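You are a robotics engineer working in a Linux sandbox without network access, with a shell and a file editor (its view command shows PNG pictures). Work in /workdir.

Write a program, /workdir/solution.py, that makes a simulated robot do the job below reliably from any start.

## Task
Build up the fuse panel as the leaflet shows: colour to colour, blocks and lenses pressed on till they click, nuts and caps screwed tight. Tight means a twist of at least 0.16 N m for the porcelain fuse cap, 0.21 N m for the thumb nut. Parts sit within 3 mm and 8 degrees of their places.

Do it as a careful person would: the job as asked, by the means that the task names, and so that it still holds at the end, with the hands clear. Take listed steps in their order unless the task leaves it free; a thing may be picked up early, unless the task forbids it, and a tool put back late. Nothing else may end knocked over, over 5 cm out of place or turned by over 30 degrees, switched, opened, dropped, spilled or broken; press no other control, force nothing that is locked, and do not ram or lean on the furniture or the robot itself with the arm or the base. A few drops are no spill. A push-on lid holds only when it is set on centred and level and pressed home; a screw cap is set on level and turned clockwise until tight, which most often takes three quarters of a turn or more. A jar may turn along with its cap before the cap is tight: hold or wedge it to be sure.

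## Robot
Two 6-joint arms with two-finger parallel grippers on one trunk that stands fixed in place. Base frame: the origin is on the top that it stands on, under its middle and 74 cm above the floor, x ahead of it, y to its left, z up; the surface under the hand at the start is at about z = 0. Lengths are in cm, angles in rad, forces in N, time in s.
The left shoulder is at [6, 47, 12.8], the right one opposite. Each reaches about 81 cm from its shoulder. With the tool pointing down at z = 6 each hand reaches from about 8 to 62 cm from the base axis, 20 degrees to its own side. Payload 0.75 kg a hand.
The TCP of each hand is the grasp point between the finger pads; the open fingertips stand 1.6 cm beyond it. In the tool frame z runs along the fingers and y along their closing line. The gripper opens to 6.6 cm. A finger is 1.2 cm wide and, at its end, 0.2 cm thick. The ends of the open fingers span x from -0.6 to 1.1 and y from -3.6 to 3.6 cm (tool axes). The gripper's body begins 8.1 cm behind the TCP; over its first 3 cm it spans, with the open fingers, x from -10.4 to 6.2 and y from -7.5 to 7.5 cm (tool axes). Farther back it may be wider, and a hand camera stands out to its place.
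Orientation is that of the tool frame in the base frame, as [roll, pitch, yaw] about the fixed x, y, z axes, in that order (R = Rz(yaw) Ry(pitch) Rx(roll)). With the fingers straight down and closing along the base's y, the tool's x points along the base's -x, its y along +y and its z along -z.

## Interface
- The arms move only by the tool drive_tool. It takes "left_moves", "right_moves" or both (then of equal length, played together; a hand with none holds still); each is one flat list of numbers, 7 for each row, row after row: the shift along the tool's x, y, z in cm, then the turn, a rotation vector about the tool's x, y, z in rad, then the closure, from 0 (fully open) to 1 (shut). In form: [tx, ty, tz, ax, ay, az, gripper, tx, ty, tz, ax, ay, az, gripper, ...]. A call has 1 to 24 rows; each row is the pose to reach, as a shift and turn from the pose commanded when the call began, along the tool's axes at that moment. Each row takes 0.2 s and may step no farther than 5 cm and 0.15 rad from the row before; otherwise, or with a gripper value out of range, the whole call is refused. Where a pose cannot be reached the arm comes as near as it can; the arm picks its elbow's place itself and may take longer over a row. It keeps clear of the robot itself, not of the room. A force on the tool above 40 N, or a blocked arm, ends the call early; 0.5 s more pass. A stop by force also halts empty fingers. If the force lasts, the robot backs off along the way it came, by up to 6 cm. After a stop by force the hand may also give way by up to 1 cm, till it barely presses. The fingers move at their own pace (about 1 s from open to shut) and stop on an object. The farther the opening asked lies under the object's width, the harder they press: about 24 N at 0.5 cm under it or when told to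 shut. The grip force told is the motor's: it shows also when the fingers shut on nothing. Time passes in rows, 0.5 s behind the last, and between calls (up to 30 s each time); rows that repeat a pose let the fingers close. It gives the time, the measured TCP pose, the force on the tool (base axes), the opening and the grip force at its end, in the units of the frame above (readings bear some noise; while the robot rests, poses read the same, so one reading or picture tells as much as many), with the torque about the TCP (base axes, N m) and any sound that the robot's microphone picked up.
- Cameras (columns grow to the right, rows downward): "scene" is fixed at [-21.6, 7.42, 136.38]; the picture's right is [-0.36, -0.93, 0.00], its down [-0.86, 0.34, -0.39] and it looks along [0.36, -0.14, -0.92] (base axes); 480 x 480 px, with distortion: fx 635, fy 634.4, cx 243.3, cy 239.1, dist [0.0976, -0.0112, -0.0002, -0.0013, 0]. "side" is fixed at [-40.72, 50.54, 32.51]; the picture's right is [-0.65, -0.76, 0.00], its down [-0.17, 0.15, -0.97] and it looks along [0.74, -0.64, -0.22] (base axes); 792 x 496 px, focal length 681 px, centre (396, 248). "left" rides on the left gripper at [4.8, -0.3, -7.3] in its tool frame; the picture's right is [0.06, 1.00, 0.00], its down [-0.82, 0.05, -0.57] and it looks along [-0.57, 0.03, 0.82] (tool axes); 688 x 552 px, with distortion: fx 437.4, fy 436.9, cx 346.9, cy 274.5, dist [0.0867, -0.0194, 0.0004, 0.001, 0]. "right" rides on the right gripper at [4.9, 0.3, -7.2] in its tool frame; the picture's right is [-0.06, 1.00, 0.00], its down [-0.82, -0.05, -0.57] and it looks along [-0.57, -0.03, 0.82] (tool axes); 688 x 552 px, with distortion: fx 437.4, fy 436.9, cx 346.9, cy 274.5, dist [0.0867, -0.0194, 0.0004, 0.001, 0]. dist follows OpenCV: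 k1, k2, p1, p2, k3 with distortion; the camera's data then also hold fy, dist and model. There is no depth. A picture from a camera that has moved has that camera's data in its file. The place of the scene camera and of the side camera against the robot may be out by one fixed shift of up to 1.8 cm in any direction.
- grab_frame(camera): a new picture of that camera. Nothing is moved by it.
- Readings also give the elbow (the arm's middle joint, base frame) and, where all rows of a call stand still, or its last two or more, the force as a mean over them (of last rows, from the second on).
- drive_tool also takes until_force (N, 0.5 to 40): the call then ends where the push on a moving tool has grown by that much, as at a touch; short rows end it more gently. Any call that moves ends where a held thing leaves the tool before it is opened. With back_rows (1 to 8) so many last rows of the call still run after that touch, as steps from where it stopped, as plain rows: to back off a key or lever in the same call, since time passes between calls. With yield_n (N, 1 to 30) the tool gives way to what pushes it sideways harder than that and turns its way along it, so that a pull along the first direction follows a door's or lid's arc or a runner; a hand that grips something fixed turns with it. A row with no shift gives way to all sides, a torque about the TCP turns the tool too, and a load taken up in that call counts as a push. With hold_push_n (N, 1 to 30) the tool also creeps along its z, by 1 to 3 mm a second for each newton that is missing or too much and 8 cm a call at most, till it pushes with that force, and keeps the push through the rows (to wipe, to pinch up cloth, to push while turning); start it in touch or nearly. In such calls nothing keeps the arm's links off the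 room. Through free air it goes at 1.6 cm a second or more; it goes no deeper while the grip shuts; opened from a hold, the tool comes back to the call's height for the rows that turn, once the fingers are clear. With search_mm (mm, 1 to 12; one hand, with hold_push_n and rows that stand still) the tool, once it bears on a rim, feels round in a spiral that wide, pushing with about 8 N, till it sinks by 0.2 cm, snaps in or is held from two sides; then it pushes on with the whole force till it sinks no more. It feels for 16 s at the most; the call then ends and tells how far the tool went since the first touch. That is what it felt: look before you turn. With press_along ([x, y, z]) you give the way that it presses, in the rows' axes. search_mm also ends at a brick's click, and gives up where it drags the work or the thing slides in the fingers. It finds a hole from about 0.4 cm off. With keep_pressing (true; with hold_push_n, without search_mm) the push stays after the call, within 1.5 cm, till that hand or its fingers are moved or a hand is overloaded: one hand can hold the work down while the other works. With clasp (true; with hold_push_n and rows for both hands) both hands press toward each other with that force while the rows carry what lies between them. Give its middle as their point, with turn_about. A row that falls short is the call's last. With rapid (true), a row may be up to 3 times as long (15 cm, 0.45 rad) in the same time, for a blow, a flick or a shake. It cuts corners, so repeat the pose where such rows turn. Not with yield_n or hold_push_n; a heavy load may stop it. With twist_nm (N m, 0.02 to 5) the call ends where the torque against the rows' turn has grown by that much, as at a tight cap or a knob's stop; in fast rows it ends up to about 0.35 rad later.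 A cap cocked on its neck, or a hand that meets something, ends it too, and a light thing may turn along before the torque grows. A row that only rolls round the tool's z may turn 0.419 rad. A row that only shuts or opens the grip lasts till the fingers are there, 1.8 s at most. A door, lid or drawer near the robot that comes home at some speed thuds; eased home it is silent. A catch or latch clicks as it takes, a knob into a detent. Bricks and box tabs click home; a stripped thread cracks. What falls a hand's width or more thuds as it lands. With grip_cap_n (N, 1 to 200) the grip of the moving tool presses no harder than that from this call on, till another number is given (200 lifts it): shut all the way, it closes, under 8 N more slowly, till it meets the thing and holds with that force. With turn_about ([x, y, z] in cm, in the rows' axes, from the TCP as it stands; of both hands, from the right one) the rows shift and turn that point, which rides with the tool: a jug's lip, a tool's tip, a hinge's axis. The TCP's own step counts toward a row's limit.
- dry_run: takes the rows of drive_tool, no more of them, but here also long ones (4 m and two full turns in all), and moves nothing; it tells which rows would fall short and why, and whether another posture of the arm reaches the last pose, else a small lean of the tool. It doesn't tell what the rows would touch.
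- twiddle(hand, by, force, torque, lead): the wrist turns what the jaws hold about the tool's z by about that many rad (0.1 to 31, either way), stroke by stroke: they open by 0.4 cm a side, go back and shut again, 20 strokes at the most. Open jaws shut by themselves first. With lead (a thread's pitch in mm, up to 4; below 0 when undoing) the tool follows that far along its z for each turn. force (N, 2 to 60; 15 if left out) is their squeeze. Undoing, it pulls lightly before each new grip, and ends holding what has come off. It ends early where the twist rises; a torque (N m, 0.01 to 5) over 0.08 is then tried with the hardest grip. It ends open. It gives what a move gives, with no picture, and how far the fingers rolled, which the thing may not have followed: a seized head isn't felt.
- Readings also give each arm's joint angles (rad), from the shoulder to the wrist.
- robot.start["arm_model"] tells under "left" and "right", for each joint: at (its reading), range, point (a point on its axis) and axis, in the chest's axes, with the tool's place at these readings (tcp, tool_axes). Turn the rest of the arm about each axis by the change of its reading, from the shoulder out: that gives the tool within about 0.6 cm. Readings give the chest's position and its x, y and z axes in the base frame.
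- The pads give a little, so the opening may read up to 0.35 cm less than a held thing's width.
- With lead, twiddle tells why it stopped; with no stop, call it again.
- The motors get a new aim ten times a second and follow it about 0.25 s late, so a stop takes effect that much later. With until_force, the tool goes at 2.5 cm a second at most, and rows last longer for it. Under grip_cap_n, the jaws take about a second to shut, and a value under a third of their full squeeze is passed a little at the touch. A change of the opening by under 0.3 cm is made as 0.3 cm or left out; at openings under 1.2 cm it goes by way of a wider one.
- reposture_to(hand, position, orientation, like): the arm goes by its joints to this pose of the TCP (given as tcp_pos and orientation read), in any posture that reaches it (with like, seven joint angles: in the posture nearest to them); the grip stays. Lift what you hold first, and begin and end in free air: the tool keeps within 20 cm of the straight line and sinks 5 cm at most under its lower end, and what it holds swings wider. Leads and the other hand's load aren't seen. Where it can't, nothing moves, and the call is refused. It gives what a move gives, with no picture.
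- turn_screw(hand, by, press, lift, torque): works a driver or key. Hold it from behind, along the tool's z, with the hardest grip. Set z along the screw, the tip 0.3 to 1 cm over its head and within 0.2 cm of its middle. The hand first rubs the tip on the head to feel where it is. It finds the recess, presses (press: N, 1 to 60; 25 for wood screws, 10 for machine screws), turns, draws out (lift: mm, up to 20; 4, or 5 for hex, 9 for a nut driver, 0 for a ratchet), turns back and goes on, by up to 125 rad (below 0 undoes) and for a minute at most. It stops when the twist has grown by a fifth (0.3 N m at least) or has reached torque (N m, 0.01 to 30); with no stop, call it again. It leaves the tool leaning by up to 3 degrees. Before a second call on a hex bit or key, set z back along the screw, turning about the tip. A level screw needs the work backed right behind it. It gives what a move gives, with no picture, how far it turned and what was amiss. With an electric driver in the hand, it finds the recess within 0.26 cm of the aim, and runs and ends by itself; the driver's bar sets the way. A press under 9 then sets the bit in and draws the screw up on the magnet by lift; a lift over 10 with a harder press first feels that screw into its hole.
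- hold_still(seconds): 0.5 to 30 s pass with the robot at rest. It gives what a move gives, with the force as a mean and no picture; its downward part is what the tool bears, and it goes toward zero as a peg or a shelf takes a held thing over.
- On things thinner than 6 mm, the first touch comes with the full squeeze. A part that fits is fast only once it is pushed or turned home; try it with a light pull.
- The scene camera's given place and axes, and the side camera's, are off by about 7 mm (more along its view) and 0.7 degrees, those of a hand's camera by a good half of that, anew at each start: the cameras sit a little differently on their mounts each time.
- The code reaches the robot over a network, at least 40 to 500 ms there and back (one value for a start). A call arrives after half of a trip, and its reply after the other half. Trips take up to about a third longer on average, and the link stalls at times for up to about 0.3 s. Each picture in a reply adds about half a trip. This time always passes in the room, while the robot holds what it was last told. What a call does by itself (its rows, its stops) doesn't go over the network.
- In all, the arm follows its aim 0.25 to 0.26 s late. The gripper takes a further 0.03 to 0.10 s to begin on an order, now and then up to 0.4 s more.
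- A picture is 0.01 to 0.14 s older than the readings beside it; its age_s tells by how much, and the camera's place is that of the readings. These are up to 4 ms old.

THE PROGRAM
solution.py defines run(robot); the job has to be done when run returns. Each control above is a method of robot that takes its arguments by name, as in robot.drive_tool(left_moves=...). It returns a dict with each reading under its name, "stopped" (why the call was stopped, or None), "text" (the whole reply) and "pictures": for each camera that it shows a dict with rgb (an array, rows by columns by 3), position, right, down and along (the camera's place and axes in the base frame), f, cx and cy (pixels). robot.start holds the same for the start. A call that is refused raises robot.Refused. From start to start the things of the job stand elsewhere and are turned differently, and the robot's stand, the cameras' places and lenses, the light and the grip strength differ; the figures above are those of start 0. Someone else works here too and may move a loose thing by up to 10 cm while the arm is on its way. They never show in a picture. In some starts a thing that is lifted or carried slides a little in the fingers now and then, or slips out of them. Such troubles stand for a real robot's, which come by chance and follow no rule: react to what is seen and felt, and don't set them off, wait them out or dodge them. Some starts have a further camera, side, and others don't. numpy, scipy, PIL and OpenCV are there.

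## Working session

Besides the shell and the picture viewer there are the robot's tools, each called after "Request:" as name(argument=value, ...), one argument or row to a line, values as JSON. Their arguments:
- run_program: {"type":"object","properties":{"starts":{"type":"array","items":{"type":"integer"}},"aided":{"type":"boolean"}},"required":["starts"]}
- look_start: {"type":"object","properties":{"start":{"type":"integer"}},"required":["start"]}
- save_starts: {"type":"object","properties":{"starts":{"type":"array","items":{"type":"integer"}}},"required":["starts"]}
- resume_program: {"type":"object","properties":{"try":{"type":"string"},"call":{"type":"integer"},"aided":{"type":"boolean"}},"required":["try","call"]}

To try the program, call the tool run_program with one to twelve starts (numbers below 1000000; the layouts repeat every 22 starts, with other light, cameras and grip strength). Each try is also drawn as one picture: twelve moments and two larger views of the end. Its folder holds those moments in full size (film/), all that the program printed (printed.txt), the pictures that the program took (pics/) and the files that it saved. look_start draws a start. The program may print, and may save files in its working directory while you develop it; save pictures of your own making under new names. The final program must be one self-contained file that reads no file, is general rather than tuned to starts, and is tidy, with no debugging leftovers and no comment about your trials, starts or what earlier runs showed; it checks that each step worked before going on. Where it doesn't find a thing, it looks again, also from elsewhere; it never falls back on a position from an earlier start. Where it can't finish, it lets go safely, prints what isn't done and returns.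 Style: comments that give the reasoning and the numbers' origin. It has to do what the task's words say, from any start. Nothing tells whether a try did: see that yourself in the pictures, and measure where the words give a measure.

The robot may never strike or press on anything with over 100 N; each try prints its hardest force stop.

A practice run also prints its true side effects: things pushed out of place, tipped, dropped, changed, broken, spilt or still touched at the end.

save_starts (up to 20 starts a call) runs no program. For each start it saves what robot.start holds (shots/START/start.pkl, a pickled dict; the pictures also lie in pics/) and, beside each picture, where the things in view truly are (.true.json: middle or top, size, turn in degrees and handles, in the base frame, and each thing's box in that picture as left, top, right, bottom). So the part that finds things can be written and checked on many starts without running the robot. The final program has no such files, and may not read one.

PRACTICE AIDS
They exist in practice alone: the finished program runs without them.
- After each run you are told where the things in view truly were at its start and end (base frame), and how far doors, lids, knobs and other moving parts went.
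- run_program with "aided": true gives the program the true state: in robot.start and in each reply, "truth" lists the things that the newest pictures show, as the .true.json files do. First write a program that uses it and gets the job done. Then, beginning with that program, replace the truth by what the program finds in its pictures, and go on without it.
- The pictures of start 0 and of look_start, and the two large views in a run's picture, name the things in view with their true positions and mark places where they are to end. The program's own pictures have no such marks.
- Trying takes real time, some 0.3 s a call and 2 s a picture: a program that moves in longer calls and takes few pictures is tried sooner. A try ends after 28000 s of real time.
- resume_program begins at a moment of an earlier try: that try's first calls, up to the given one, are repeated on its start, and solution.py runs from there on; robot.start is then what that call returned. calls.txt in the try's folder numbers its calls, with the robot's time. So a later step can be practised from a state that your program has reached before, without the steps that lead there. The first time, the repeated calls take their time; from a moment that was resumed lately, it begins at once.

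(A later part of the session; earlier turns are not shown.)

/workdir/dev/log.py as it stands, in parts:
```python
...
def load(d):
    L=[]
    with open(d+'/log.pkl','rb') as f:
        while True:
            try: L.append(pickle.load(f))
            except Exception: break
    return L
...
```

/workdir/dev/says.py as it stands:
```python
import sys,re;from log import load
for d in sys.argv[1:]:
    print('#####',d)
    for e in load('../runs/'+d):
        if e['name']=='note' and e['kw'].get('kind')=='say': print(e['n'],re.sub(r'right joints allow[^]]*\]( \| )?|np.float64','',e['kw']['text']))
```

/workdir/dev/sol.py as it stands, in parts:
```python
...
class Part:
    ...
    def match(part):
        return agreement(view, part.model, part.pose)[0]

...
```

View /workdir/v/z7.png

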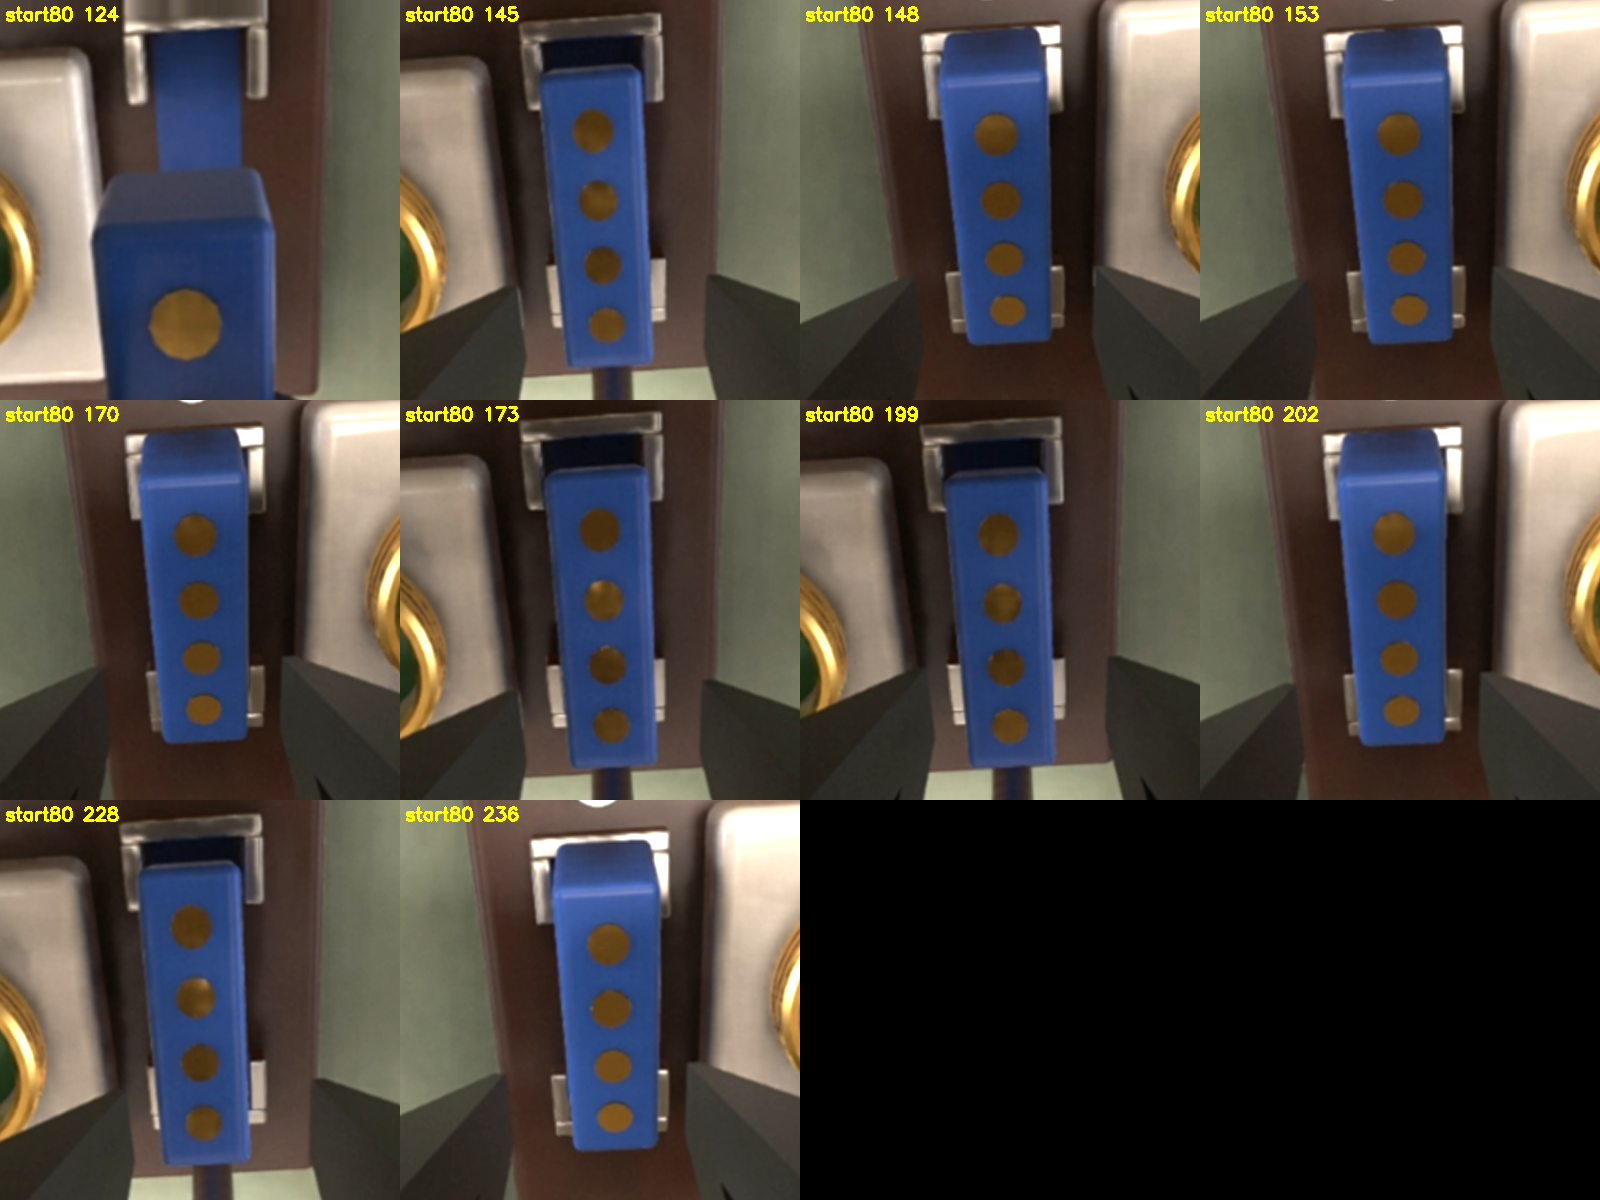

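```bash
cd /workdir/dev; python3 says.py 018_start83 | grep -n -B32 -A32 "TROUBLE" | cut -d- -f2- | cut -c1-170
```

```text
759    press 16.00 1.20  part [-6.49 -4.09  4.43] tilt 0.1 q6 1.199 F [-3.6, -7.4, 16.7] tw 0.065 w 1.98/31 
760    press 19.00 1.20  part [-6.45 -4.07  4.33] tilt 0.2 q6 1.199 F [-4.8, -8.9, 20.8] tw 0.051 w 1.98/31 heard: snap
761    press 1.50 1.00  part [-6.43 -4.06  4.33] tilt 0.1 q6 1.199 F [-2.3, -5.9, -1.8] tw 0.024 w 1.98/30 
762    set_opening 3.48  tips [-6.48 -3.52  5.15] tilt 1.2 q6 1.199 F [-1.7, -4.6, -1.0] tw 0.032 w 3.48/0 
763    slide 0.30  tips [-6.51 -3.5   9.19] tilt 1.4 q6 1.197 F [-0.6, -2.5, -2.9] tw 0.083 w 3.48/0 
763  fasten lens False -> True
765  seated lens [ 0.08 -0.03 -0.06] tilt 0.5 q 0.78 True truth ('',)
765 @@ job ('lens', 'orange') call 765 t 1820.7
765  choose orange lens cost 0.0 right tilt 0 None
767  inspect right orange lens [ 12.7  -27.53   1.  ] 0.87 -> (array([-0.07,  0.14,  0.02]), '0.85 up 1.0 top 0.0')
773  refit [0.44 0.03 2.2 ] [ 0.32 -0.26  1.23] 0.73 w 2.00
773  picked orange lens True
773 @@ install ('lens', 'orange') call 773 t 1836.6
775  refit [0.46 0.03 2.17] [ 0.19 -0.27 -0.09] 0.71 w 2.00
775  aim [-0.36 -0.44  0.27 -0.02  0.17 -0.1 ] 0.90 270
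776    slide 0.30 {'until_force': 12} part [-0.01 -4.27  5.86] tilt 0.1 q6 0.031 F [-0.9, -2.1, 0.3] tw 0.016 w 2.00/31 
781    settle 0.05  part [ 0.01 -4.21  5.89] tilt 0.5 q6 0.045 F [-2.1, -3.4, -0.4] tw -0.016 w 2.00/31 
782    slide 0.20 {'until_force': 8} part [-0.14 -4.26  5.52] tilt 0.2 q6 0.037 F [-1.5, -1.5, -0.6] tw 0.020 w 2.00/31 STOP 3 force
783    press 9.00 {'search_mm': 4} part [-0.31 -3.96  4.7 ] tilt 1.8 q6 0.035 F [-0.3, -0.8, 0.9] tw -0.000 w 2.00/31 the right tool went since the first touch: [0.12, -0
784    press 10.00 1.20  part [-0.31 -3.96  4.7 ] tilt 2.0 q6 0.033 F [-3.0, -4.2, 11.0] tw -0.001 w 2.00/31 
785    press 13.00 1.20  part [-0.31 -3.96  4.69] tilt 2.0 q6 0.033 F [-3.6, -4.5, 14.0] tw -0.046 w 2.00/31 
786    press 16.00 1.20  part [-0.32 -3.95  4.69] tilt 2.1 q6 0.033 F [-4.3, -6.4, 18.0] tw -0.012 w 2.00/30 
787    press 19.00 1.20  part [-0.41 -3.95  4.56] tilt 2.5 q6 0.033 F [-3.6, -5.3, 18.5] tw -0.027 w 2.00/30 
788    press 22.00 1.20  part [-0.57 -3.84  4.22] tilt 3.1 q6 0.033 F [-4.5, -5.9, 20.1] tw 0.004 w 1.98/31 
789    press 25.00 1.20  part [-0.73 -3.79  3.78] tilt 4.2 q6 0.035 F [-4.7, -4.9, 29.1] tw -0.133 w 1.81/31 
790    press 28.00 1.20  part [-0.74 -3.79  3.79] tilt 5.0 q6 0.035 F [-4.5, -2.4, 31.1] tw -0.182 w 1.80/31 
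791    press 30.00 1.20  part [-0.72 -3.78  3.78] tilt 6.0 q6 0.035 F [-3.5, 0.1, 34.2] tw -0.171 w 1.80/31 
792    press 1.50 1.00  part [-0.7  -3.78  3.77] tilt 2.7 q6 0.035 F [-0.7, 0.8, -2.2] tw -0.039 w 1.79/31 
793    set_opening 3.48  tips [-1.09 -3.95  4.39] tilt 3.5 q6 0.035 F [-1.9, -1.4, 1.1] tw 0.046 w 3.46/0 
794    slide 0.30  tips [-0.82 -3.67  8.42] tilt 2.7 q6 0.038 F [1.3, 2.1, -0.7] tw -0.026 w 3.49/0 
794  fasten lens False -> False
796  seated lens [ 0.16 -0.05  0.14] tilt 0.5 q 0.81 True truth ('',)
362:796 TROUBLE the orange lens is not home in its place ['_run_module_as_main', '_run_code', '<module>', 'run', 'build']
796  empty_hands
801  seated lens [ 0.17 -0.05  0.15] tilt 0.7 q 0.80 True truth ('',)
801  take_again lens
803    slide  tips [-0.25 -3.75  8.5 ] tilt 0.3 q6 0.552 F [0.8, 0.7, 1.3] tw 0.022 w 3.49/0 
804    settle 0.10 3.00  tips [-0.08 -3.95  8.49] tilt 0.4 q6 0.552 F [-0.4, -1.5, 0.1] tw -0.007 w 3.49/0 
805    slide 0.50 {'until_force': 14} tips [-0.28 -3.73  6.35] tilt 0.3 q6 0.559 F [0.9, 3.5, 0.6] tw -0.034 w 3.49/0 
806    slide 0.25 {'until_force': 14} tips [-0.01 -3.99  5.15] tilt 0.3 q6 0.550 F [-0.3, -2.0, -0.5] tw 0.016 w 3.49/0 
807    settle 0.12 3.00  tips [-0.19 -3.91  5.  ] tilt 0.4 q6 0.550 F [1.5, 2.7, 0.2] tw 0.014 w 3.49/0 
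808    set_opening 0.00  tips [-0.1  -3.82  5.  ] tilt 0.4 q6 0.550 F [0.5, 1.0, 0.4] tw -0.005 w 1.97/31 
809    press 10.00 1.20  part [ 0.05 -4.12  4.61] tilt 0.7 q6 0.550 F [-2.0, -4.4, 10.5] tw -0.021 w 1.97/31 
810    press 13.00 1.20  part [ 0.05 -4.11  4.6 ] tilt 0.7 q6 0.550 F [-1.3, -4.7, 16.3] tw 0.043 w 1.97/31 
811    press 16.00 1.20  part [ 0.04 -4.11  4.59] tilt 0.7 q6 0.550 F [-1.9, -4.1, 17.1] tw 0.034 w 1.97/31 
812    press 19.00 1.20  part [ 0.07 -4.12  4.44] tilt 1.0 q6 0.550 F [-2.2, -5.4, 21.0] tw 0.016 w 1.97/32 heard: snap
813    press 1.50 1.00  part [ 0.09 -4.12  4.44] tilt 0.5 q6 0.550 F [0.1, -2.4, 0.6] tw 0.040 w 1.97/31 
814    set_opening 3.48  tips [-0.07 -3.82  4.79] tilt 0.5 q6 0.550 F [-0.5, -1.9, 0.1] tw 0.034 w 3.46/0 
815    slide 0.30  tips [ 0.01 -3.9   8.8 ] tilt 0.3 q6 0.552 F [-0.1, -0.8, -2.2] tw 0.047 w 3.46/0 
815  fasten lens True -> True
817  seated lens [ 0.13 -0.03  0.02] tilt 0.2 q 0.81 True truth ('',)
817 @@ job ('lens', 'orange') call 817 t 1924.9
817  choose orange lens cost 0.0 right tilt 0 None
819  inspect right orange lens [ 47.76 -40.65   1.  ] 0.81 -> (array([0.1 , 0.  , 0.01]), '0.90 up 1.0 top 0.0')
820    slide  tips [27.06 20.38  3.84] tilt 0.3 q6 0.155 F [-2.2, -1.5, 0.9] tw 0.042 w 3.87/0 
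821    settle 0.10 3.00  tips [27.03 20.56  3.82] tilt 0.4 q6 0.155 F [1.4, 0.5, 1.4] tw -0.045 w 3.87/0 
822    slide 0.50 {'until_force': 14} tips [26.9  20.52  1.75] tilt 0.3 q6 0.145 F [-1.3, 0.2, 0.1] tw -0.043 w 3.87/0 
823    slide 0.25 {'until_force': 14} tips [26.97 20.27  0.52] tilt 0.3 q6 0.145 F [-4.2, -0.5, 0.4] tw -0.027 w 3.87/0 
824    slide  tips [27.04 20.57  0.63] tilt 0.2 q6 0.147 F [-1.2, -0.4, 0.8] tw 0.044 w 3.87/0 
824    settle 0.12 3.00  tips [27.04 20.57  0.63] tilt 0.2 q6 0.147 F [-1.2, -0.4, 0.8] tw 0.044 w 3.87/0 
825    set_opening 0.00  tips [27.04 20.7   0.63] tilt 0.5 q6 0.147 F [0.7, 0.4, 2.3] tw 0.007 w 2.00/31 
826    slide  part [27.05 19.76  3.03] tilt 0.4 q6 0.148 F [1.3, 0.3, -1.7] tw 0.042 w 2.00/31 
827  refit [0.53 0.02 2.23] [-0.15 -0.25  0.62] 0.78 w 2.00
827  picked orange lens True
827 @@ install ('lens', 'orange') call 827 t 1942.6
```

```bash
cd /workdir/dev; cat > z8.py <<'EOF'
from log import load
import glob,re,numpy as np,collections
R=collections.defaultdict(list);clicks=collections.Counter();P=collections.defaultdict(list)
for f in sorted(glob.glob('../runs/01[2-8]*/log.pkl')):
    d=f.split('/')[2];L=load('../runs/'+d);job=None;snap=False;first=None
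    for e in L:
        if 'snap' in (e['r'].get('heard') or ''): snap=True
        if e['name']=='note' and e['kw'].get('kind')=='say':
            t=e['kw']['text']
            m=re.match(r"@@ job \('(\w+)'",t)
            if m:
                if job in('block','lens'):
                    clicks[job,snap]+=1
                    if not snap: print('no click',d,e['n'],job)
                job=m[1];snap=False
            m=re.match(r" seated (\w+) \[(.*?)\] tilt ([\d.]+) q ([\d.]+) (\w+)",t)
            if m and float(m[4])>.48 and (snap or job not in('block','lens')): R[m[1]].append([*map(float,m[2].split()),float(m[3]),float(m[4])])
print(clicks)
np.set_printoptions(precision=2,suppress=True)
for k,v in R.items():
    v=np.array(v);print(k,len(v),'xy',np.percentile(np.hypot(v[:,0],v[:,1]),[50,90,99,100]),'z',np.percentile(v[:,2],[0,1,50,90,99,100]),'tilt',np.percentile(v[:,3],[50,90,99,100]),'q',np.percentile(v[:,4],[0,5,50]))
EOF
python3 z8.py
```

```text
no click 018_start80 236 block
Counter({('lens', True): 87, ('block', True): 58, ('block', False): 1})
block 58 xy [0.1  0.13 0.15 0.15] z [0.02 0.03 0.12 0.24 0.25 0.26] tilt [1.   1.2  1.39 1.5 ] q [0.62 0.64 0.69]
ring 89 xy [0.07 0.11 0.14 0.14] z [-0.04 -0.04  0.02  0.03  0.06  0.06] tilt [0.5  0.8  1.04 1.3 ] q [0.49 0.49 0.55]
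cartridge 88 xy [0.05 0.1  0.14 0.16] z [-0.05 -0.01  0.14  0.2   0.31  0.54] tilt [0.9  2.8  4.33 4.5 ] q [0.54 0.6  0.68]
cover 30 xy [0.1  0.15 0.17 0.18] z [-0.02 -0.02  0.01  0.05  0.08  0.09] tilt [0.4  0.51 0.6  0.6 ] q [0.67 0.67 0.72]
nut 60 xy [0.11 0.16 0.2  0.21] z [-0.11 -0.09 -0.01  0.06  0.08  0.1 ] tilt [0.3 0.7 1.  1. ] q [0.68 0.69 0.72]
lens 88 xy [0.09 0.15 0.22 0.22] z [-0.14 -0.13  0.02  0.06  0.09  0.1 ] tilt [0.3  0.63 0.9  0.9 ] q [0.72 0.75 0.79]
cap 87 xy [0.08 0.14 0.23 0.23] z [0.   0.02 0.08 0.12 0.14 0.16] tilt [0.8  1.2  1.51 1.6 ] q [0.7  0.74 0.79]
```

```bash
cd /workdir/dev; for s in 81 85; do python3 says.py 018_start$s | grep -vE "stroke|hold" | grep -B6 -A12 "TROUBLE" | cut -c1-170; echo ======; done
```

```text
169  picked green block True
171  refit [ 0.27 -1.03  1.6 ] [-0.04 -0.    0.37] 0.83 w 1.97
176  inspect right green block [ 40.02 -37.55   0.74] 0.98 -> (array([ 0.03, -0.01, -0.02]), '0.99 up -0.0 top 2.6')
176  choose green block cost 4.4 right tilt 35 [ 40.   -37.5    1.03]
179  choose green block cost 4.4 right tilt 35 [ 40.   -37.5    1.03]
181  inspect right green block [ 40.05 -37.56   0.73] 0.99 -> (array([ 0.01, -0.02, -0.04]), '0.79 up -0.0 top 2.6')
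188 TROUBLE a part slipped out of the right hand ['slide', 'follow', 'drive']
189  search block green [ 41.2  -37.47]
192  empty_hands
196  seated block [ 0.05 -0.05 -0.28] tilt 0.8 q 0.21 True truth ('',)
199  seated block [-0.07  0.12 -0.62] tilt 0.9 q 0.00 True truth ('',)
199  choose green block cost 4.5 right tilt 35 [ 40.   -37.5    1.03]
203  choose green block cost 4.6 right tilt 35 [ 40.   -37.5    1.03]
205  choose green block cost 4.6 right tilt 35 [ 40.   -37.5    1.03]
207  choose green block cost 4.6 right tilt 35 [ 40.   -37.5    1.03]
209  inspect right green block [ 41.71 -36.63   0.72] 0.99 -> (array([0.16, 0.01, 0.01]), '0.78 up -0.0 top 2.8')
214  refit [1.19 0.01 2.14] [-0.9   3.5   0.34] 0.86 w 4.49
214  picked green block True
217  refit [1.17 0.   2.21] [-0.2   0.64  0.61] 0.76 w 4.49
--
1065  refit [-3.46  0.01  0.37] [-0.02 -1.14  0.33] 0.72 w 3.98
1070  inspect left white cap [12.27 -5.07  2.07] 0.95 -> (array([-0.97,  0.48, -0.01]), '0.98 up 0.0 top 0.0')
1070  choose white cap cost 7.4 left tilt 40 [15.   2.5  3.6]
1073  choose white cap cost 7.4 left tilt 40 [15.   2.5  3.6]
1075  choose white cap cost 7.4 left tilt 40 [15.   2.5  3.6]
1077  inspect left white cap [11.31 -4.6   2.06] 0.98 -> (array([ 0.09, -0.03, -0.01]), '0.97 up 0.0 top 0.0')
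1081 TROUBLE a part slipped out of the left hand ['slide', 'follow', 'drive']
1082  search cap white [11.51 -4.61]
1086  empty_hands
1090  seated cap [0.02 0.02 0.01] tilt 0.4 q 0.22 True truth ('',)
1092  seated cap [-0.06 -0.03 -0.03] tilt 0.6 q 0.26 True truth ('',)
1094  seated cap [-0.02  0.04  0.09] tilt 0.9 q 0.28 True truth ('',)
1094  choose white cap cost 5.9 left tilt 45 [12.5 -2.5  3.6]
1099  choose white cap cost 5.9 left tilt 45 [12.5 -2.5  3.6]
1101  choose white cap cost 5.9 left tilt 45 [12.5 -2.5  3.6]
1104  inspect left white cap [11.12 -4.99  2.07] 0.97 -> (array([ 0.25, -0.07,  0.01]), '0.98 up 0.0 top 0.0')
1111  refit [ 2.94 -0.02  3.09] [0.48 0.34 0.68] 0.72 w 3.98
1111  picked white cap True
1115  refit [ 2.95 -0.02  3.08] [ 0.07 -0.06  0.03] 0.57 w 3.98
======
455   GUARD right [ 16.49 -35.06   4.12] [ 0.84 -0.43  2.66  0.01  0.94  0.58] (row 1: the arm would meet the robot's body; short by 0.9 cm and 0.017 rad)
456   GUARD right [ 16.47 -35.07   4.11] [ 0.84 -0.43  2.66  0.01  0.94  0.58] (row 1: the arm would meet the robot's body; short by 0.9 cm and 0.017 rad)
457   GUARD right [ 16.46 -35.08   4.09] [ 0.84 -0.43  2.67  0.01  0.94  0.58] (row 1: the arm would meet the robot's body; short by 0.9 cm and 0.017 rad)
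458   GUARD right [ 16.46 -35.11   4.07] [ 0.84 -0.43  2.67  0.01  0.94  0.58] (row 1: the arm would meet the robot's body; short by 0.9 cm and 0.017 rad)
459   GUARD right [ 16.45 -35.12   4.06] [ 0.84 -0.43  2.67  0.01  0.94  0.58] (row 1: the arm would meet the robot's body; short by 0.9 cm and 0.017 rad)
460   GUARD right [ 16.44 -35.13   4.06] [ 0.84 -0.43  2.67  0.01  0.94  0.58] (row 1: the arm would meet the robot's body; short by 0.8 cm and 0.017 rad)
460 TROUBLE the right hand does not get to its part ['build', 'fetch', 'pick', 'approach']
460  empty_hands
465  seated nut [-0.02 -0.05 -0.07] tilt 0.3 q 0.07 True truth ('',)
467  seated nut [-0.03  0.    0.04] tilt 0.1 q 0.08 True truth ('',)
470  seated nut [ 0.05 -0.01  0.06] tilt 0.2 q 0.11 True truth ('',)
470  choose brass nut cost 4.5 right tilt 12 [ 30.   -35.     0.85]
474  choose brass nut cost 4.5 right tilt 12 [ 30.   -35.     0.85]
476  inspect right brass nut [ 16.47 -34.69   0.86] 0.97 -> (array([ 0.01, -0.03,  0.01]), '0.80 up 1.0 top 0.0')
481  refit [ 0.17 -0.    1.95] [ 0.18 -0.19 -0.01] 0.67 w 2.72
481  picked brass nut True
483  refit [ 0.18 -0.    1.94] [ 0.03 -0.09 -0.09] 0.69 w 2.72
488  inspect right brass nut [ 30.03 -35.21   0.85] 0.97 -> (array([-0.01,  0.08,  0.02]), '0.71 up 1.0 top 0.0')
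488  choose brass nut cost 0.0 right tilt 0 None
--
607  search nut brass [ 20.54 -49.  ]
610  picked brass nut False
610  choose brass nut cost 6.8 right tilt 24 [ 32.5  -47.5    0.85]
613  inspect right brass nut [ 20.57 -48.92   0.85] 0.97 -> (array([-0.1 , -0.02,  0.02]), '0.92 up 1.0 top 0.0')
619  refit [ 0.01 -0.01  2.07] [ 0.11 -0.62  0.35] 0.75 w 2.72
619  picked brass nut True
620 TROUBLE a part slipped out of the right hand ['put_down', 'travel', 'follow', 'drive']
621  search nut brass [ 33.38 -47.35]
624  empty_hands
628  seated nut [-0.04  0.    0.2 ] tilt 0.1 q 0.09 True truth ('',)
630  seated nut [-0.    0.   -0.11] tilt 0.1 q 0.09 True truth ('',)
632  seated nut [0.11 0.08 1.13] tilt 0.4 q 0.16 False truth ('',)
632  choose brass nut cost 0.0 right tilt 0 None
634  inspect right brass nut [ 32.52 -47.53   0.85] 0.98 -> (array([-0.05, -0.01,  0.02]), '0.98 up 1.0 top 0.0')
639  refit [0.33 0.   1.94] [ 0.19 -0.6   0.11] 0.75 w 2.88
639  picked brass nut True
639 @@ install ('nut', 'brass') call 639 t 1382.7
642  refit [ 0.33 -0.    1.94] [0.07 0.01 0.27] 0.72 w 2.88
642  aim [ 0.99 -0.93  0.62  0.04  0.06  0.05] 0.77 281
======
```

```bash
cd /workdir; ls; wc -l src/*; cat src/s9_building.py src/s9z_run.py
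```

```text
dev
pics
runs
shots
solution.py
src
src_014
src_015
src_017
src_017pre
src_018
start0
states
v
    15 src/s0_about.py
   170 src/s1_geometry.py
   159 src/s2_models.py
   334 src/s3_vision.py
   232 src/s4_arm.py
   255 src/s5_parts.py
   152 src/s6_scene.py
   346 src/s7_motion.py
   347 src/s8_handling.py
   448 src/s9_building.py
    23 src/s9z_run.py
  2481 total


# ---------------------------------------------------------------- building

Job = namedtuple('Job', 'kind colour place')
JOBS = ([Job('block', colour, place) for colour, place in CLIPS.items()]
        + [Job(kind, colour, place) for kind in ('ring', 'cartridge')
           for colour, place in SOCKETS.items()]
        + [Job('cover', 'grey', (0., 0.))]
        + [Job('nut', 'brass', place) for place in STUDS]
        + [Job('lens', 'orange', place) for place in LAMPS]
        + [Job('cap', 'white', place) for place in SOCKETS.values()])

# Heights of a part's underside above the table. entry: where it strikes if it
# is off its place. rest: how far it goes in under a light push. home: where it
# ends. floor: what lies below this cannot be seen then.
Seat = namedtuple('Seat', 'entry rest home floor')
SEATS = {'block': Seat(2.1, 1.6, 1.5, 2.2), 'ring': Seat(4., 3.1, 3.1, 4.1),
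         'cartridge': Seat(4.9, 4.1, 3.5, 5.), 'cover': Seat(5.96, 4., 4., 4.),
         'nut': Seat(5.96, 5.1, 4.35, 4.4), 'lens': Seat(5.49, 4.65, 4.5, 4.6),
         'cap': Seat(4.5, 3.97, 3.05, 4.5)}
CLICKING = ('block', 'lens')
HOVER = 9.3     # a held part's underside clears the cartridges and the caps
# tips: the fingertips' height while they turn it. angle: how far it turns from
# the thread's start until it is tight. twist: the twist that the task asks for.
Thread = namedtuple('Thread', 'tips angle twist')
THREADS = {'nut': Thread(4.9, 38., .21), 'cap': Thread(7.1, 18.8, .16)}
WRIST_FRICTION = .08        # N m; it shows in the wrist's reading
PADS = np.array([.32, 0, TIP])      # where the pads hold a knurl by the whole of its flats
NEARLY = (.3, .3, .2, .004, .004, .02)      # spread of the panel's pose as the hand sees it
TRIES = 7


def clearance(kind):
    """The opening that frees a part in the panel. A block has a socket right beside it."""
    return KINDS[kind].width + (.8 if kind == 'block' else 1.4)


def at_home(job):
    return Part(job.kind, job.colour, shift(*job.place, SEATS[job.kind].home))


def sits_well(job, part):
    """Whether a part, as measured, is within the task's 3 mm and 8 degrees of its place.

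    A picture reads a lean about 1 degree too small, and a block or a cartridge,
    whose foot is hidden, about 0.13 cm too high.
    """
    step = difference(part.pose, at_home(job).pose)
    too_high = step[2] - .13 * (job.kind in ('block', 'cartridge'))
    return norm(step[:2]) < .3 and too_high < .27 and norm(step[3:5]) < .095


def seen_in_place(view, panel, job):
    """The part as the view shows it in its place, in the panel's frame."""
    part, seat = at_home(job), SEATS[job.kind]
    model, guess = in_air(part.model, seat.floor - seat.home), panel @ part.pose
    lean = .15 if job.kind == 'cartridge' else .03      # only a cartridge has room to lean
    drawing = dict(behind='any', spacing=4)
    spread = (.12, .12, .4, lean, lean, .02)
    raised = shift(z=.5) @ guess
    other = scan(view, model, raised, np.array([0, 0, .6, 2 * lean, 2 * lean, 0]), behind='any')
    home = fit(view, model, guess, spread, (10, 6, 4), **drawing)
    off = fit(view, model, guess, spread, (10, 6, 4), start=other, **drawing)
    found = off if off.quality > home.quality + .05 else home
    part = replace(part, pose=inv(panel) @ found.pose)
    # What seems to lie well below its seat is the coloured floor of an empty clip or socket.
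    return replace(part, score=found.quality * (part.pose[2, 3] > seat.home - .5))


class Builder(Handler):
    """Builds the parts into the panel with the right hand."""

    def __init__(self, robot):
        super().__init__(robot)
        self.arm = self.arms['right']

    def holding_at(self, job, height, turn):
        """The tool's pose that holds the load upright over its place."""
        return self.scene.panel @ pose(rot_z(turn), (*job.place, height)) @ inv(self.load.held.pose)

    def load_place(self):
        """The middle of the load's underside, in the panel's frame."""
        return (inv(self.scene.panel) @ self.arm.tool @ self.load.held.pose)[:3, 3]

    def awkwardness(self, terrain, T, opening):
        """The cost of a pose over the panel; it is less if the camera faces the panel's middle."""
        in_view = -T[:3, 0] @ (self.scene.panel[:3, 3] - T[:3, 3])
        return terrain.cost(self.arm, T, opening) - .05 * in_view

    def best_turn(self, job):
        """The load's turn on the panel that leaves the arm most room."""
        terrain, arm, seat = Terrain(self.scene), self.arm, SEATS[job.kind]
        first, last = JOINT_LOW[5], JOINT_HIGH[5]
        if job.kind in THREADS:
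            first, last = terrain.free_roll(arm, self.holding_at(job, seat.home, 0))

        def cost(turn):
            low = arm.solve(self.holding_at(job, seat.home, turn))
            if low is None:
                return np.inf
            wished = first + 1 if job.kind in THREADS else 0
            return (self.awkwardness(terrain, self.holding_at(job, HOVER, turn), arm.width)
                    + .3 * abs(low[5] - wished) + 5 * (not first < low[5] < last))

        return min({'cover': [0], 'block': [0, np.pi]}.get(job.kind, HEADINGS), key=cost)

    def locate_panel(self, view, hidden=None):
        """Refine the panel's pose as this posture sees it, so that the arm's errors cancel."""
        found = fit(view, panel_model(self.scene.built), level(self.scene.panel), NEARLY,
                    (16, 8, 4), hidden=hidden, spacing=4)
        if found.quality > .55:
            self.scene.panel = found.pose
        return found.quality > .55

    def take_aim(self):
        """Measure the load and the panel in one picture."""
        view = self.arm.look()
        held = self.refit(view, 'any')
        if angle_between(held.pose[:3, 2], -Z) > .3:
            raise Trouble(f'the {held} has turned in the fingers')
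        if not self.locate_panel(view, screened(view, held)):
            raise Trouble('the panel is not where it was')

    def has_entered(self, job):
        seat, place = SEATS[job.kind], self.load_place()
        return norm(place[:2] - job.place) < .6 and place[2] < (seat.entry + seat.rest) / 2

    def insert(self, job):
        """Lower the load into its place as far as it goes under a light push."""
        arm, seat, turn = self.arm, SEATS[job.kind], self.best_turn(job)
        self.travel(arm, self.holding_at(job, HOVER, turn))
        for _ in range(3):
            self.take_aim()
            arm.heard = ''
            above = self.holding_at(job, seat.entry + .3, turn)
            if arm.slide(above, .3, until_force=12):
                arm.settle(above, self.load.held.pose[:3, 3], .05)
                arm.slide(self.holding_at(job, seat.rest - .2, turn), .2, until_force=8)
            if not self.has_entered(job) and self.load_place()[2] < seat.entry + .5:
                if arm.press(9, search_mm=4):
                    # The search leaves the command aside; a stop by force puts it back on the hand.
                    arm.drive([shift(z=.3)], until_force=1)
            if self.has_entered(job) or 'snap' in arm.heard:
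                return
            arm.slide(shift(z=HOVER - self.load_place()[2]) @ arm.tool, .3)
        raise Trouble(f'the {self.load.held} does not go into its place')

    def press_home(self, job, again):
        """Press the load home, no harder than it takes; whether it has got there.

        Under a push the soft arm bends aside, by up to 0.6 mm for each newton,
        so it is steered back at each step.
        """
        arm, start, seat = self.arm, self.arm.tool, SEATS[job.kind]
        heights, steered = [self.load_place()[2]] * 2, np.zeros(3)

        def is_home(slack):
            if job.kind in CLICKING:
                return 'snap' in arm.heard
            sinking = heights[-2] - heights[-1] > .1
            return heights[-1] < seat.home + (-.2 if sinking else slack)

        # The load's height is known to 0.2 cm, a ring's only to 0.4. What goes in
        # freely is therefore pressed hard only once a picture has shown it too high.
        # A cartridge may stick part of the way in, so it is given less benefit of the doubt.
        slack = (.5 if seat.rest == seat.home else .05) - .3 * again
        for force in (*range(10, 30, 3), 30):       # 30 N is the most that can be asked for
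            if is_home(slack):
                break
            aside = np.clip(apply(start, PADS) - apply(arm.tool, PADS), -.4, .4) * [1, 1, 0]
            arm.press(force, 1.2, aside)
            steered += aside
            heights.append(self.load_place()[2])
        arm.press(1.5, 1., -steered)
        if job.kind == 'cartridge':     # it stays leaning as it is let go
            arm.settle(shift(z=arm.tool[2, 3] - start[2, 3]) @ start, PADS, .08, 3)
        # What was home already does not click again, but bears the push without sliding.
        return is_home(max(slack, .2)) or again and heights[-1] > seat.home - .4

    def let_go(self, kind):
        self.load = None
        self.arm.set_opening(clearance(kind))

    def turn_hand(self, start, roll, speed, **options):
        """Turn the hand from start about the pads' middle till its last joint is at roll."""
        arm, axis = self.arm, shift(*apply(start, PADS))
        angle = roll - inverse(arm.shoulder, start)[5]
        poses = [axis @ pose(rot_z(-part)) @ inv(axis) @ start
                 for part in np.linspace(0, angle, int(10 * abs(angle)) + 2)]
        path = [arm.solve(T) for T in poses]
        if any(q is None for q in path):
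            raise Trouble('the wrist cannot turn there')
        return arm.follow(path, speed, **options) and poses[-1]

    def regrip(self, job, roll):
        """Let go of a nut or cap, turn the open hand back, and shut the fingers on it again."""
        arm = self.arm
        with suppress(Slipped):
            arm.press(1.5)      # takes off the push, so that the arm does not jump
        self.let_go(job.kind)
        R = attitude(yaw_of(arm.tool @ pose(DOWN)))
        tips = apply(self.scene.panel, [*job.place, THREADS[job.kind].tips])
        arm.settle(self.turn_hand(pose(R, tips - R @ PADS), roll, .95), PADS, .08, 3)
        arm.set_opening(0)
        if abs(arm.width + .15 - KINDS[job.kind].width) > .3:
            raise Trouble(f'the {job.kind} is not on its thread')

    def tighten(self, job, wanted):
        """Turn on in small steps till the wrist reads the twist wanted; the most it kept up."""
        arm, twists, most = self.arm, [0.], 0.
        for step in range(36):
            # A cap gains 0.5 N m in a whole step; a nut's thread and the pads yield far more.
            angle = .008 if job.kind == 'cap' and twists[-1] > .15 else .025
            arm.drive([shift(*PADS) @ pose(rot_z(angle)) @ shift(*-PADS)] * 2)
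            twists.append(arm.twist)
            # Once the knurl is squeezed out to the pads' edge, a sideways push passes for twist.
            aside = apply(inv(self.scene.panel) @ arm.tool, PADS)[:2] - job.place
            if norm(aside) > .42 or arm.width < KINDS[job.kind].width - .32:
                break
            most = max(most, min(np.mean(twists[-2:]), min(twists[-2:]) + .03))
            runs_freely = step > 10 and max(twists[-10:]) < .2
            if most > wanted or runs_freely:
                break
        return most

    def screw(self, job, again):
        """Run the nut or cap in the fingers down its thread, stroke by stroke, and tighten it."""
        arm, thread = self.arm, THREADS[job.kind]
        first, last = Terrain(self.scene).free_roll(arm, arm.tool)
        if again and self.load_place()[2] > SEATS[job.kind].home + .3:
            with suppress(Slipped):     # in case it sits cocked
                self.turn_hand(arm.tool, first, .5, hold_push_n=3)
        wanted, enough = (margin * thread.twist + WRIST_FRICTION for margin in (1.5, 1.25))
        turned = 0.
        while turned < thread.angle + 25:
            begin = arm.posture[5]
            # A stop takes effect late, so the hand goes slowly where the thread may end.
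            gently = again or turned + last - begin > thread.angle - 2
            # The report of a slip also comes when the pads ride over the knurl's corners.
            with suppress(Slipped):
                if self.turn_hand(arm.tool, last, .3 if gently else .85, hold_push_n=3,
                                  twist_nm=.8 * thread.twist) is False:
                    if arm.posture[5] > last - 1:
                        turned += arm.posture[5] - begin
                        self.regrip(job, max(first, last - 1.5))
                        begin = arm.posture[5]
                    most = self.tighten(job, wanted)
                    if most > wanted:
                        return True
                    if most > enough:       # a weak grip may not pass on the whole margin
                        wanted = max(wanted - .02, enough)
                    turned += 4 * (most == 0)       # the panel may have shifted: give up soon
            turned += max(arm.posture[5] - begin, 1)
            self.regrip(job, first)
        raise Trouble(f'the {job.kind} does not get tight')

    def fasten(self, job, again=False):
        """Make the load fast in its place and leave it there; whether it felt right."""
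        try:
            return (self.screw if job.kind in THREADS else self.press_home)(job, again)
        finally:
            self.leave(job)

    def leave(self, job):
        """Open the fingers before anything else, lest they lift the panel, and draw back."""
        self.let_go(job.kind)
        self.scene.built[JOBS.index(job):] = [at_home(job)]
        self.arm.slide(shift(z=4.5) @ self.arm.tool, .3)

    def install(self, job):
        try:
            self.insert(job)
        except MISHAPS:
            if self.has_entered(job):
                self.leave(job)
            raise
        return self.fasten(job)

    def poses_over(self, job, height, opening, axis=Z):
        """Poses with the fingertips at a height over a place, the best first.

        If the part's axis leans, the fingers are to close the way that it leans.
        """
        terrain, panel = Terrain(self.scene), self.scene.panel
        point = apply(panel, np.r_[job.place, height] + [0, RIB_Y * (job.kind == 'cover'), 0])
        headings = HEADINGS
        if job.kind in ('block', 'cover'):
            headings = yaw_of(panel) + QUARTER * (job.kind == 'block') + np.array([0, np.pi])
        options = []
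        for R in map(attitude, headings):
            T = pose(R, point - R @ PADS)
            if self.arm.solve(T) is not None:
                cost = self.awkwardness(terrain, shift(z=max(HOVER + 1 - height, 0)) @ T, opening)
                options.append((cost + 10 * abs(R[:, 0] @ axis)
                                + .2 * abs(self.arm.solve(T)[5] - self.arm.posture[5]), T))
        return [T for cost, T in sorted(options, key=lambda option: option[0]) if cost < np.inf]

    def find_seated(self, job):
        """The part as it sits in its place, from up to three sides; None if it is not there."""
        index, home = JOBS.index(job), at_home(job)
        self.scene.built[index:] = [home]
        self.arm.opening = clearance(job.kind)
        poses = self.poses_over(job, home.points[:, 2].max() + 2.5, self.arm.opening)
        readings, votes = [], 0
        while poses and len(readings) < 3:
            self.travel(self.arm, poses[0])
            view = self.arm.look()
            if job.kind != 'cover':     # the cover would be compared with itself
                self.locate_panel(view)
            part = seen_in_place(view, self.scene.panel, job)
            if part.score > .48:        # an empty place scores 0.3 at the most
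                votes += 1 if sits_well(job, part) else -1
            if votes > 0:
                if job.kind == 'cover':
                    # It has 0.12 cm of play; what is measured of that is partly the arm's error.
                    step = np.clip(.6 * difference(part.pose, home.pose), -.12, .12)
                    home.pose = nudged(home.pose, step * [1, 1, 0, 0, 0, 1])
                return part
            readings.append(part)
            poses = [T for T in poses if angle_between(T[:3, 0], poses[0][:3, 0]) > 1]
        there = [part for part in readings
                 if part.score > .4 and norm(part.pose[:2, 3] - job.place) < .5]
        if there:
            return max(there, key=lambda part: part.score - .2 * sits_well(job, part))
        del self.scene.built[index:]
        return None

    def take_again(self, job, part):
        """Take hold of a part that is in its place, but is not home or leans."""
        arm, panel, height = self.arm, self.scene.panel, part.pose[2, 3]
        axis = (panel @ part.pose)[:3, 2]
        arm.opening = min(clearance(job.kind) + 8 * norm(axis[:2]), FULL_WIDTH)
        poses = self.poses_over(job, height + BUILD_GRIPS[job.kind], arm.opening, axis)
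        if not poses:
            raise Trouble(f'there is no room to take the {part} again')
        upright = replace(part, pose=panel @ shift(*job.place, height))
        grip = grip_at(arm, upright, poses[0])._replace(opening=arm.opening)
        self.travel(arm, grip.tool @ shift(z=-grip.back))
        self.approach(grip)
        if not self.grasp(upright, grip):
            raise Trouble(f'the {part} is not in its place')

    def find_panel(self):
        """Look for the panel anew, in case it has been moved."""
        model = panel_model(self.scene.built)
        for turn in (0, 1, -1, 2, -2):
            view = self.look_at(self.arm, self.scene.panel[:3, 3], 30, turn)
            covered = any(part.kind == 'cover' for part in self.scene.built)
            found = view and (find_plate(view, model, 4.3 if covered else 2.5, ON_TABLE)
                              or fit(view, model, level(self.scene.panel), ON_TABLE))
            if found and found.quality > .6:
                self.scene.panel = level(found.pose)
                return
        raise Trouble('the panel is nowhere to be seen')

    def find_stray(self, job):
        """A part of this sort on or beside the panel or the cover, as seen from several sides."""
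        scene, readings = self.scene, []
        for plate in [scene.panel] + [part.pose for part in scene.loose if part.kind == 'cover']:
            for half, turn in product((-6, 6), (0, 1.6, -1.6)):
                view = self.look_at(self.arm, apply(plate, [half, 0, 2]), 27, turn)
                middles = scene.stray_patches(view, job.kind, job.colour, plate) if view else []
                parts = (identify_raised(view, job.colour, uv, job.kind) for uv in middles[:3])
                readings += [(view.camera[:3, 3], part) for part in parts
                             if part and part.score > .45]
            # The coloured floor in a socket's neck may pass for a ring.
            necks = apply(scene.panel, [[*place, 3.1] for place in SOCKETS.values()])
            strays = [(support, part) for support, part in triangulated(readings)
                      if norm(necks - part.waist, axis=1).min() > (1.1 if part.score > SURE else 2)]
            if strays:
                return max(strays, key=lambda stray: stray[0])[1]
        return None

    def salvage(self, job):
        """If a part has fallen on the panel or the cover, take it back to the table."""
        # A cap's white cannot be told from the cover's grey.
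        part = None if job.kind in ('cap', 'cover') else self.find_stray(job)
        if part is None:
            return
        self.scene.loose = [other for other in self.scene.loose if other.kind != part.kind
                            or norm((other.waist - part.waist)[:2]) > 2]
        move = Planner(self.scene, self.arms, None).to_free(part)
        if move is None:
            raise Trouble(f'the {part} has fallen where it cannot be gripped')
        arm, grip = move.grip.arm, move.grip
        self.scene.failed_grips.append(grip.tool)
        arm.opening = grip.opening
        self.travel(arm, grip.tool @ shift(z=-grip.back))
        arm.slide(grip.tool, .3, until_force=10)
        if not self.grasp(part, grip, tolerance=1.4):     # a cartridge's tip is 1.25 cm long
            raise Trouble(f'the {part} could not be taken off the panel')
        self.load = self.load._replace(part=move.target)
        if not arm.slide(shift(z=4.5) @ arm.tool, .3, until_force=12):
            self.load = None
            arm.set_opening(arm.width + 1)
            arm.slide(shift(z=4.5) @ arm.tool, .3)
            raise Trouble(f'the {part} is stuck on the panel')
        self.put_down(move.target)

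    def make_room(self):
        """Move parts from between the panel and the arm's base, as the cover narrows that gap."""
        def gap(part):
            beyond = abs(apply(inv(self.scene.panel), part.waist)[:2]) - np.array(BOARD[:2]) / 2
            from_base = norm((part.waist - self.arm.shoulder)[:2]) - BASE_RADIUS
            return norm(np.maximum(beyond, 0)) + from_base

        checked = []
        for _ in range(5):
            part = next((part for part in self.scene.loose if part.kind in ('nut', 'lens')
                         and part.score > SURE and gap(part) < 10), None)
            move = part and Planner(self.scene, self.arms, part).search(part, 2 - part.upright)
            if move is None:
                return
            if not self.look_ahead(part, move, checked) and self.pick(part, move.grip):
                self.put_down(move.target)

    def build(self, job):
        """Build one part in, and see that it sits well. After a mishap, go on from what is seen."""
        fast = False
        for attempt in range(TRIES):
            try:
                part = None
                if attempt == 0:
                    self.make_room()
                else:
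                    self.empty_hands()
                    self.find_panel()
                    part = self.find_seated(job)
                    needed = sum(other[:2] == job[:2] for other in JOBS[JOBS.index(job):])
                    missing = len(self.candidates(job.kind, job.colour)) < needed
                    if part is None and (missing or attempt > 1):
                        self.salvage(job)
                if part is None or not (fast and sits_well(job, part)):
                    fast = False
                    if part is None:
                        self.fetch(job.kind, job.colour)
                        fast = self.install(job)
                    else:
                        self.take_again(job, part)
                        fast = self.fasten(job, again=True)
                    part = self.find_seated(job)
                if not (part and fast and sits_well(job, part)):
                    raise Trouble(f'the {job.colour} {job.kind} is not home in its place')
                return
            except MISHAPS:
                if attempt == TRIES - 1:
                    raise

    def stand_down(self):
        """Put back what is still held, and take both hands clear of the work."""
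        with suppress(*MISHAPS):
            self.empty_hands()
        self.load = None
        for arm in self.arms.values():
            with suppress(*MISHAPS):
                self.park(arm)


def run(robot):
    builder, to_do = Builder(robot), list(JOBS)
    try:
        builder.survey()
        while to_do:
            builder.build(to_do[0])
            del to_do[0]
        print('The panel is built up.')
    except MISHAPS as trouble:
        print(f'Stopped, as {trouble}.')
        print('Not done: ' + ', '.join(f'{job.colour} {job.kind}' for job in to_do) + '.')
    builder.stand_down()
```

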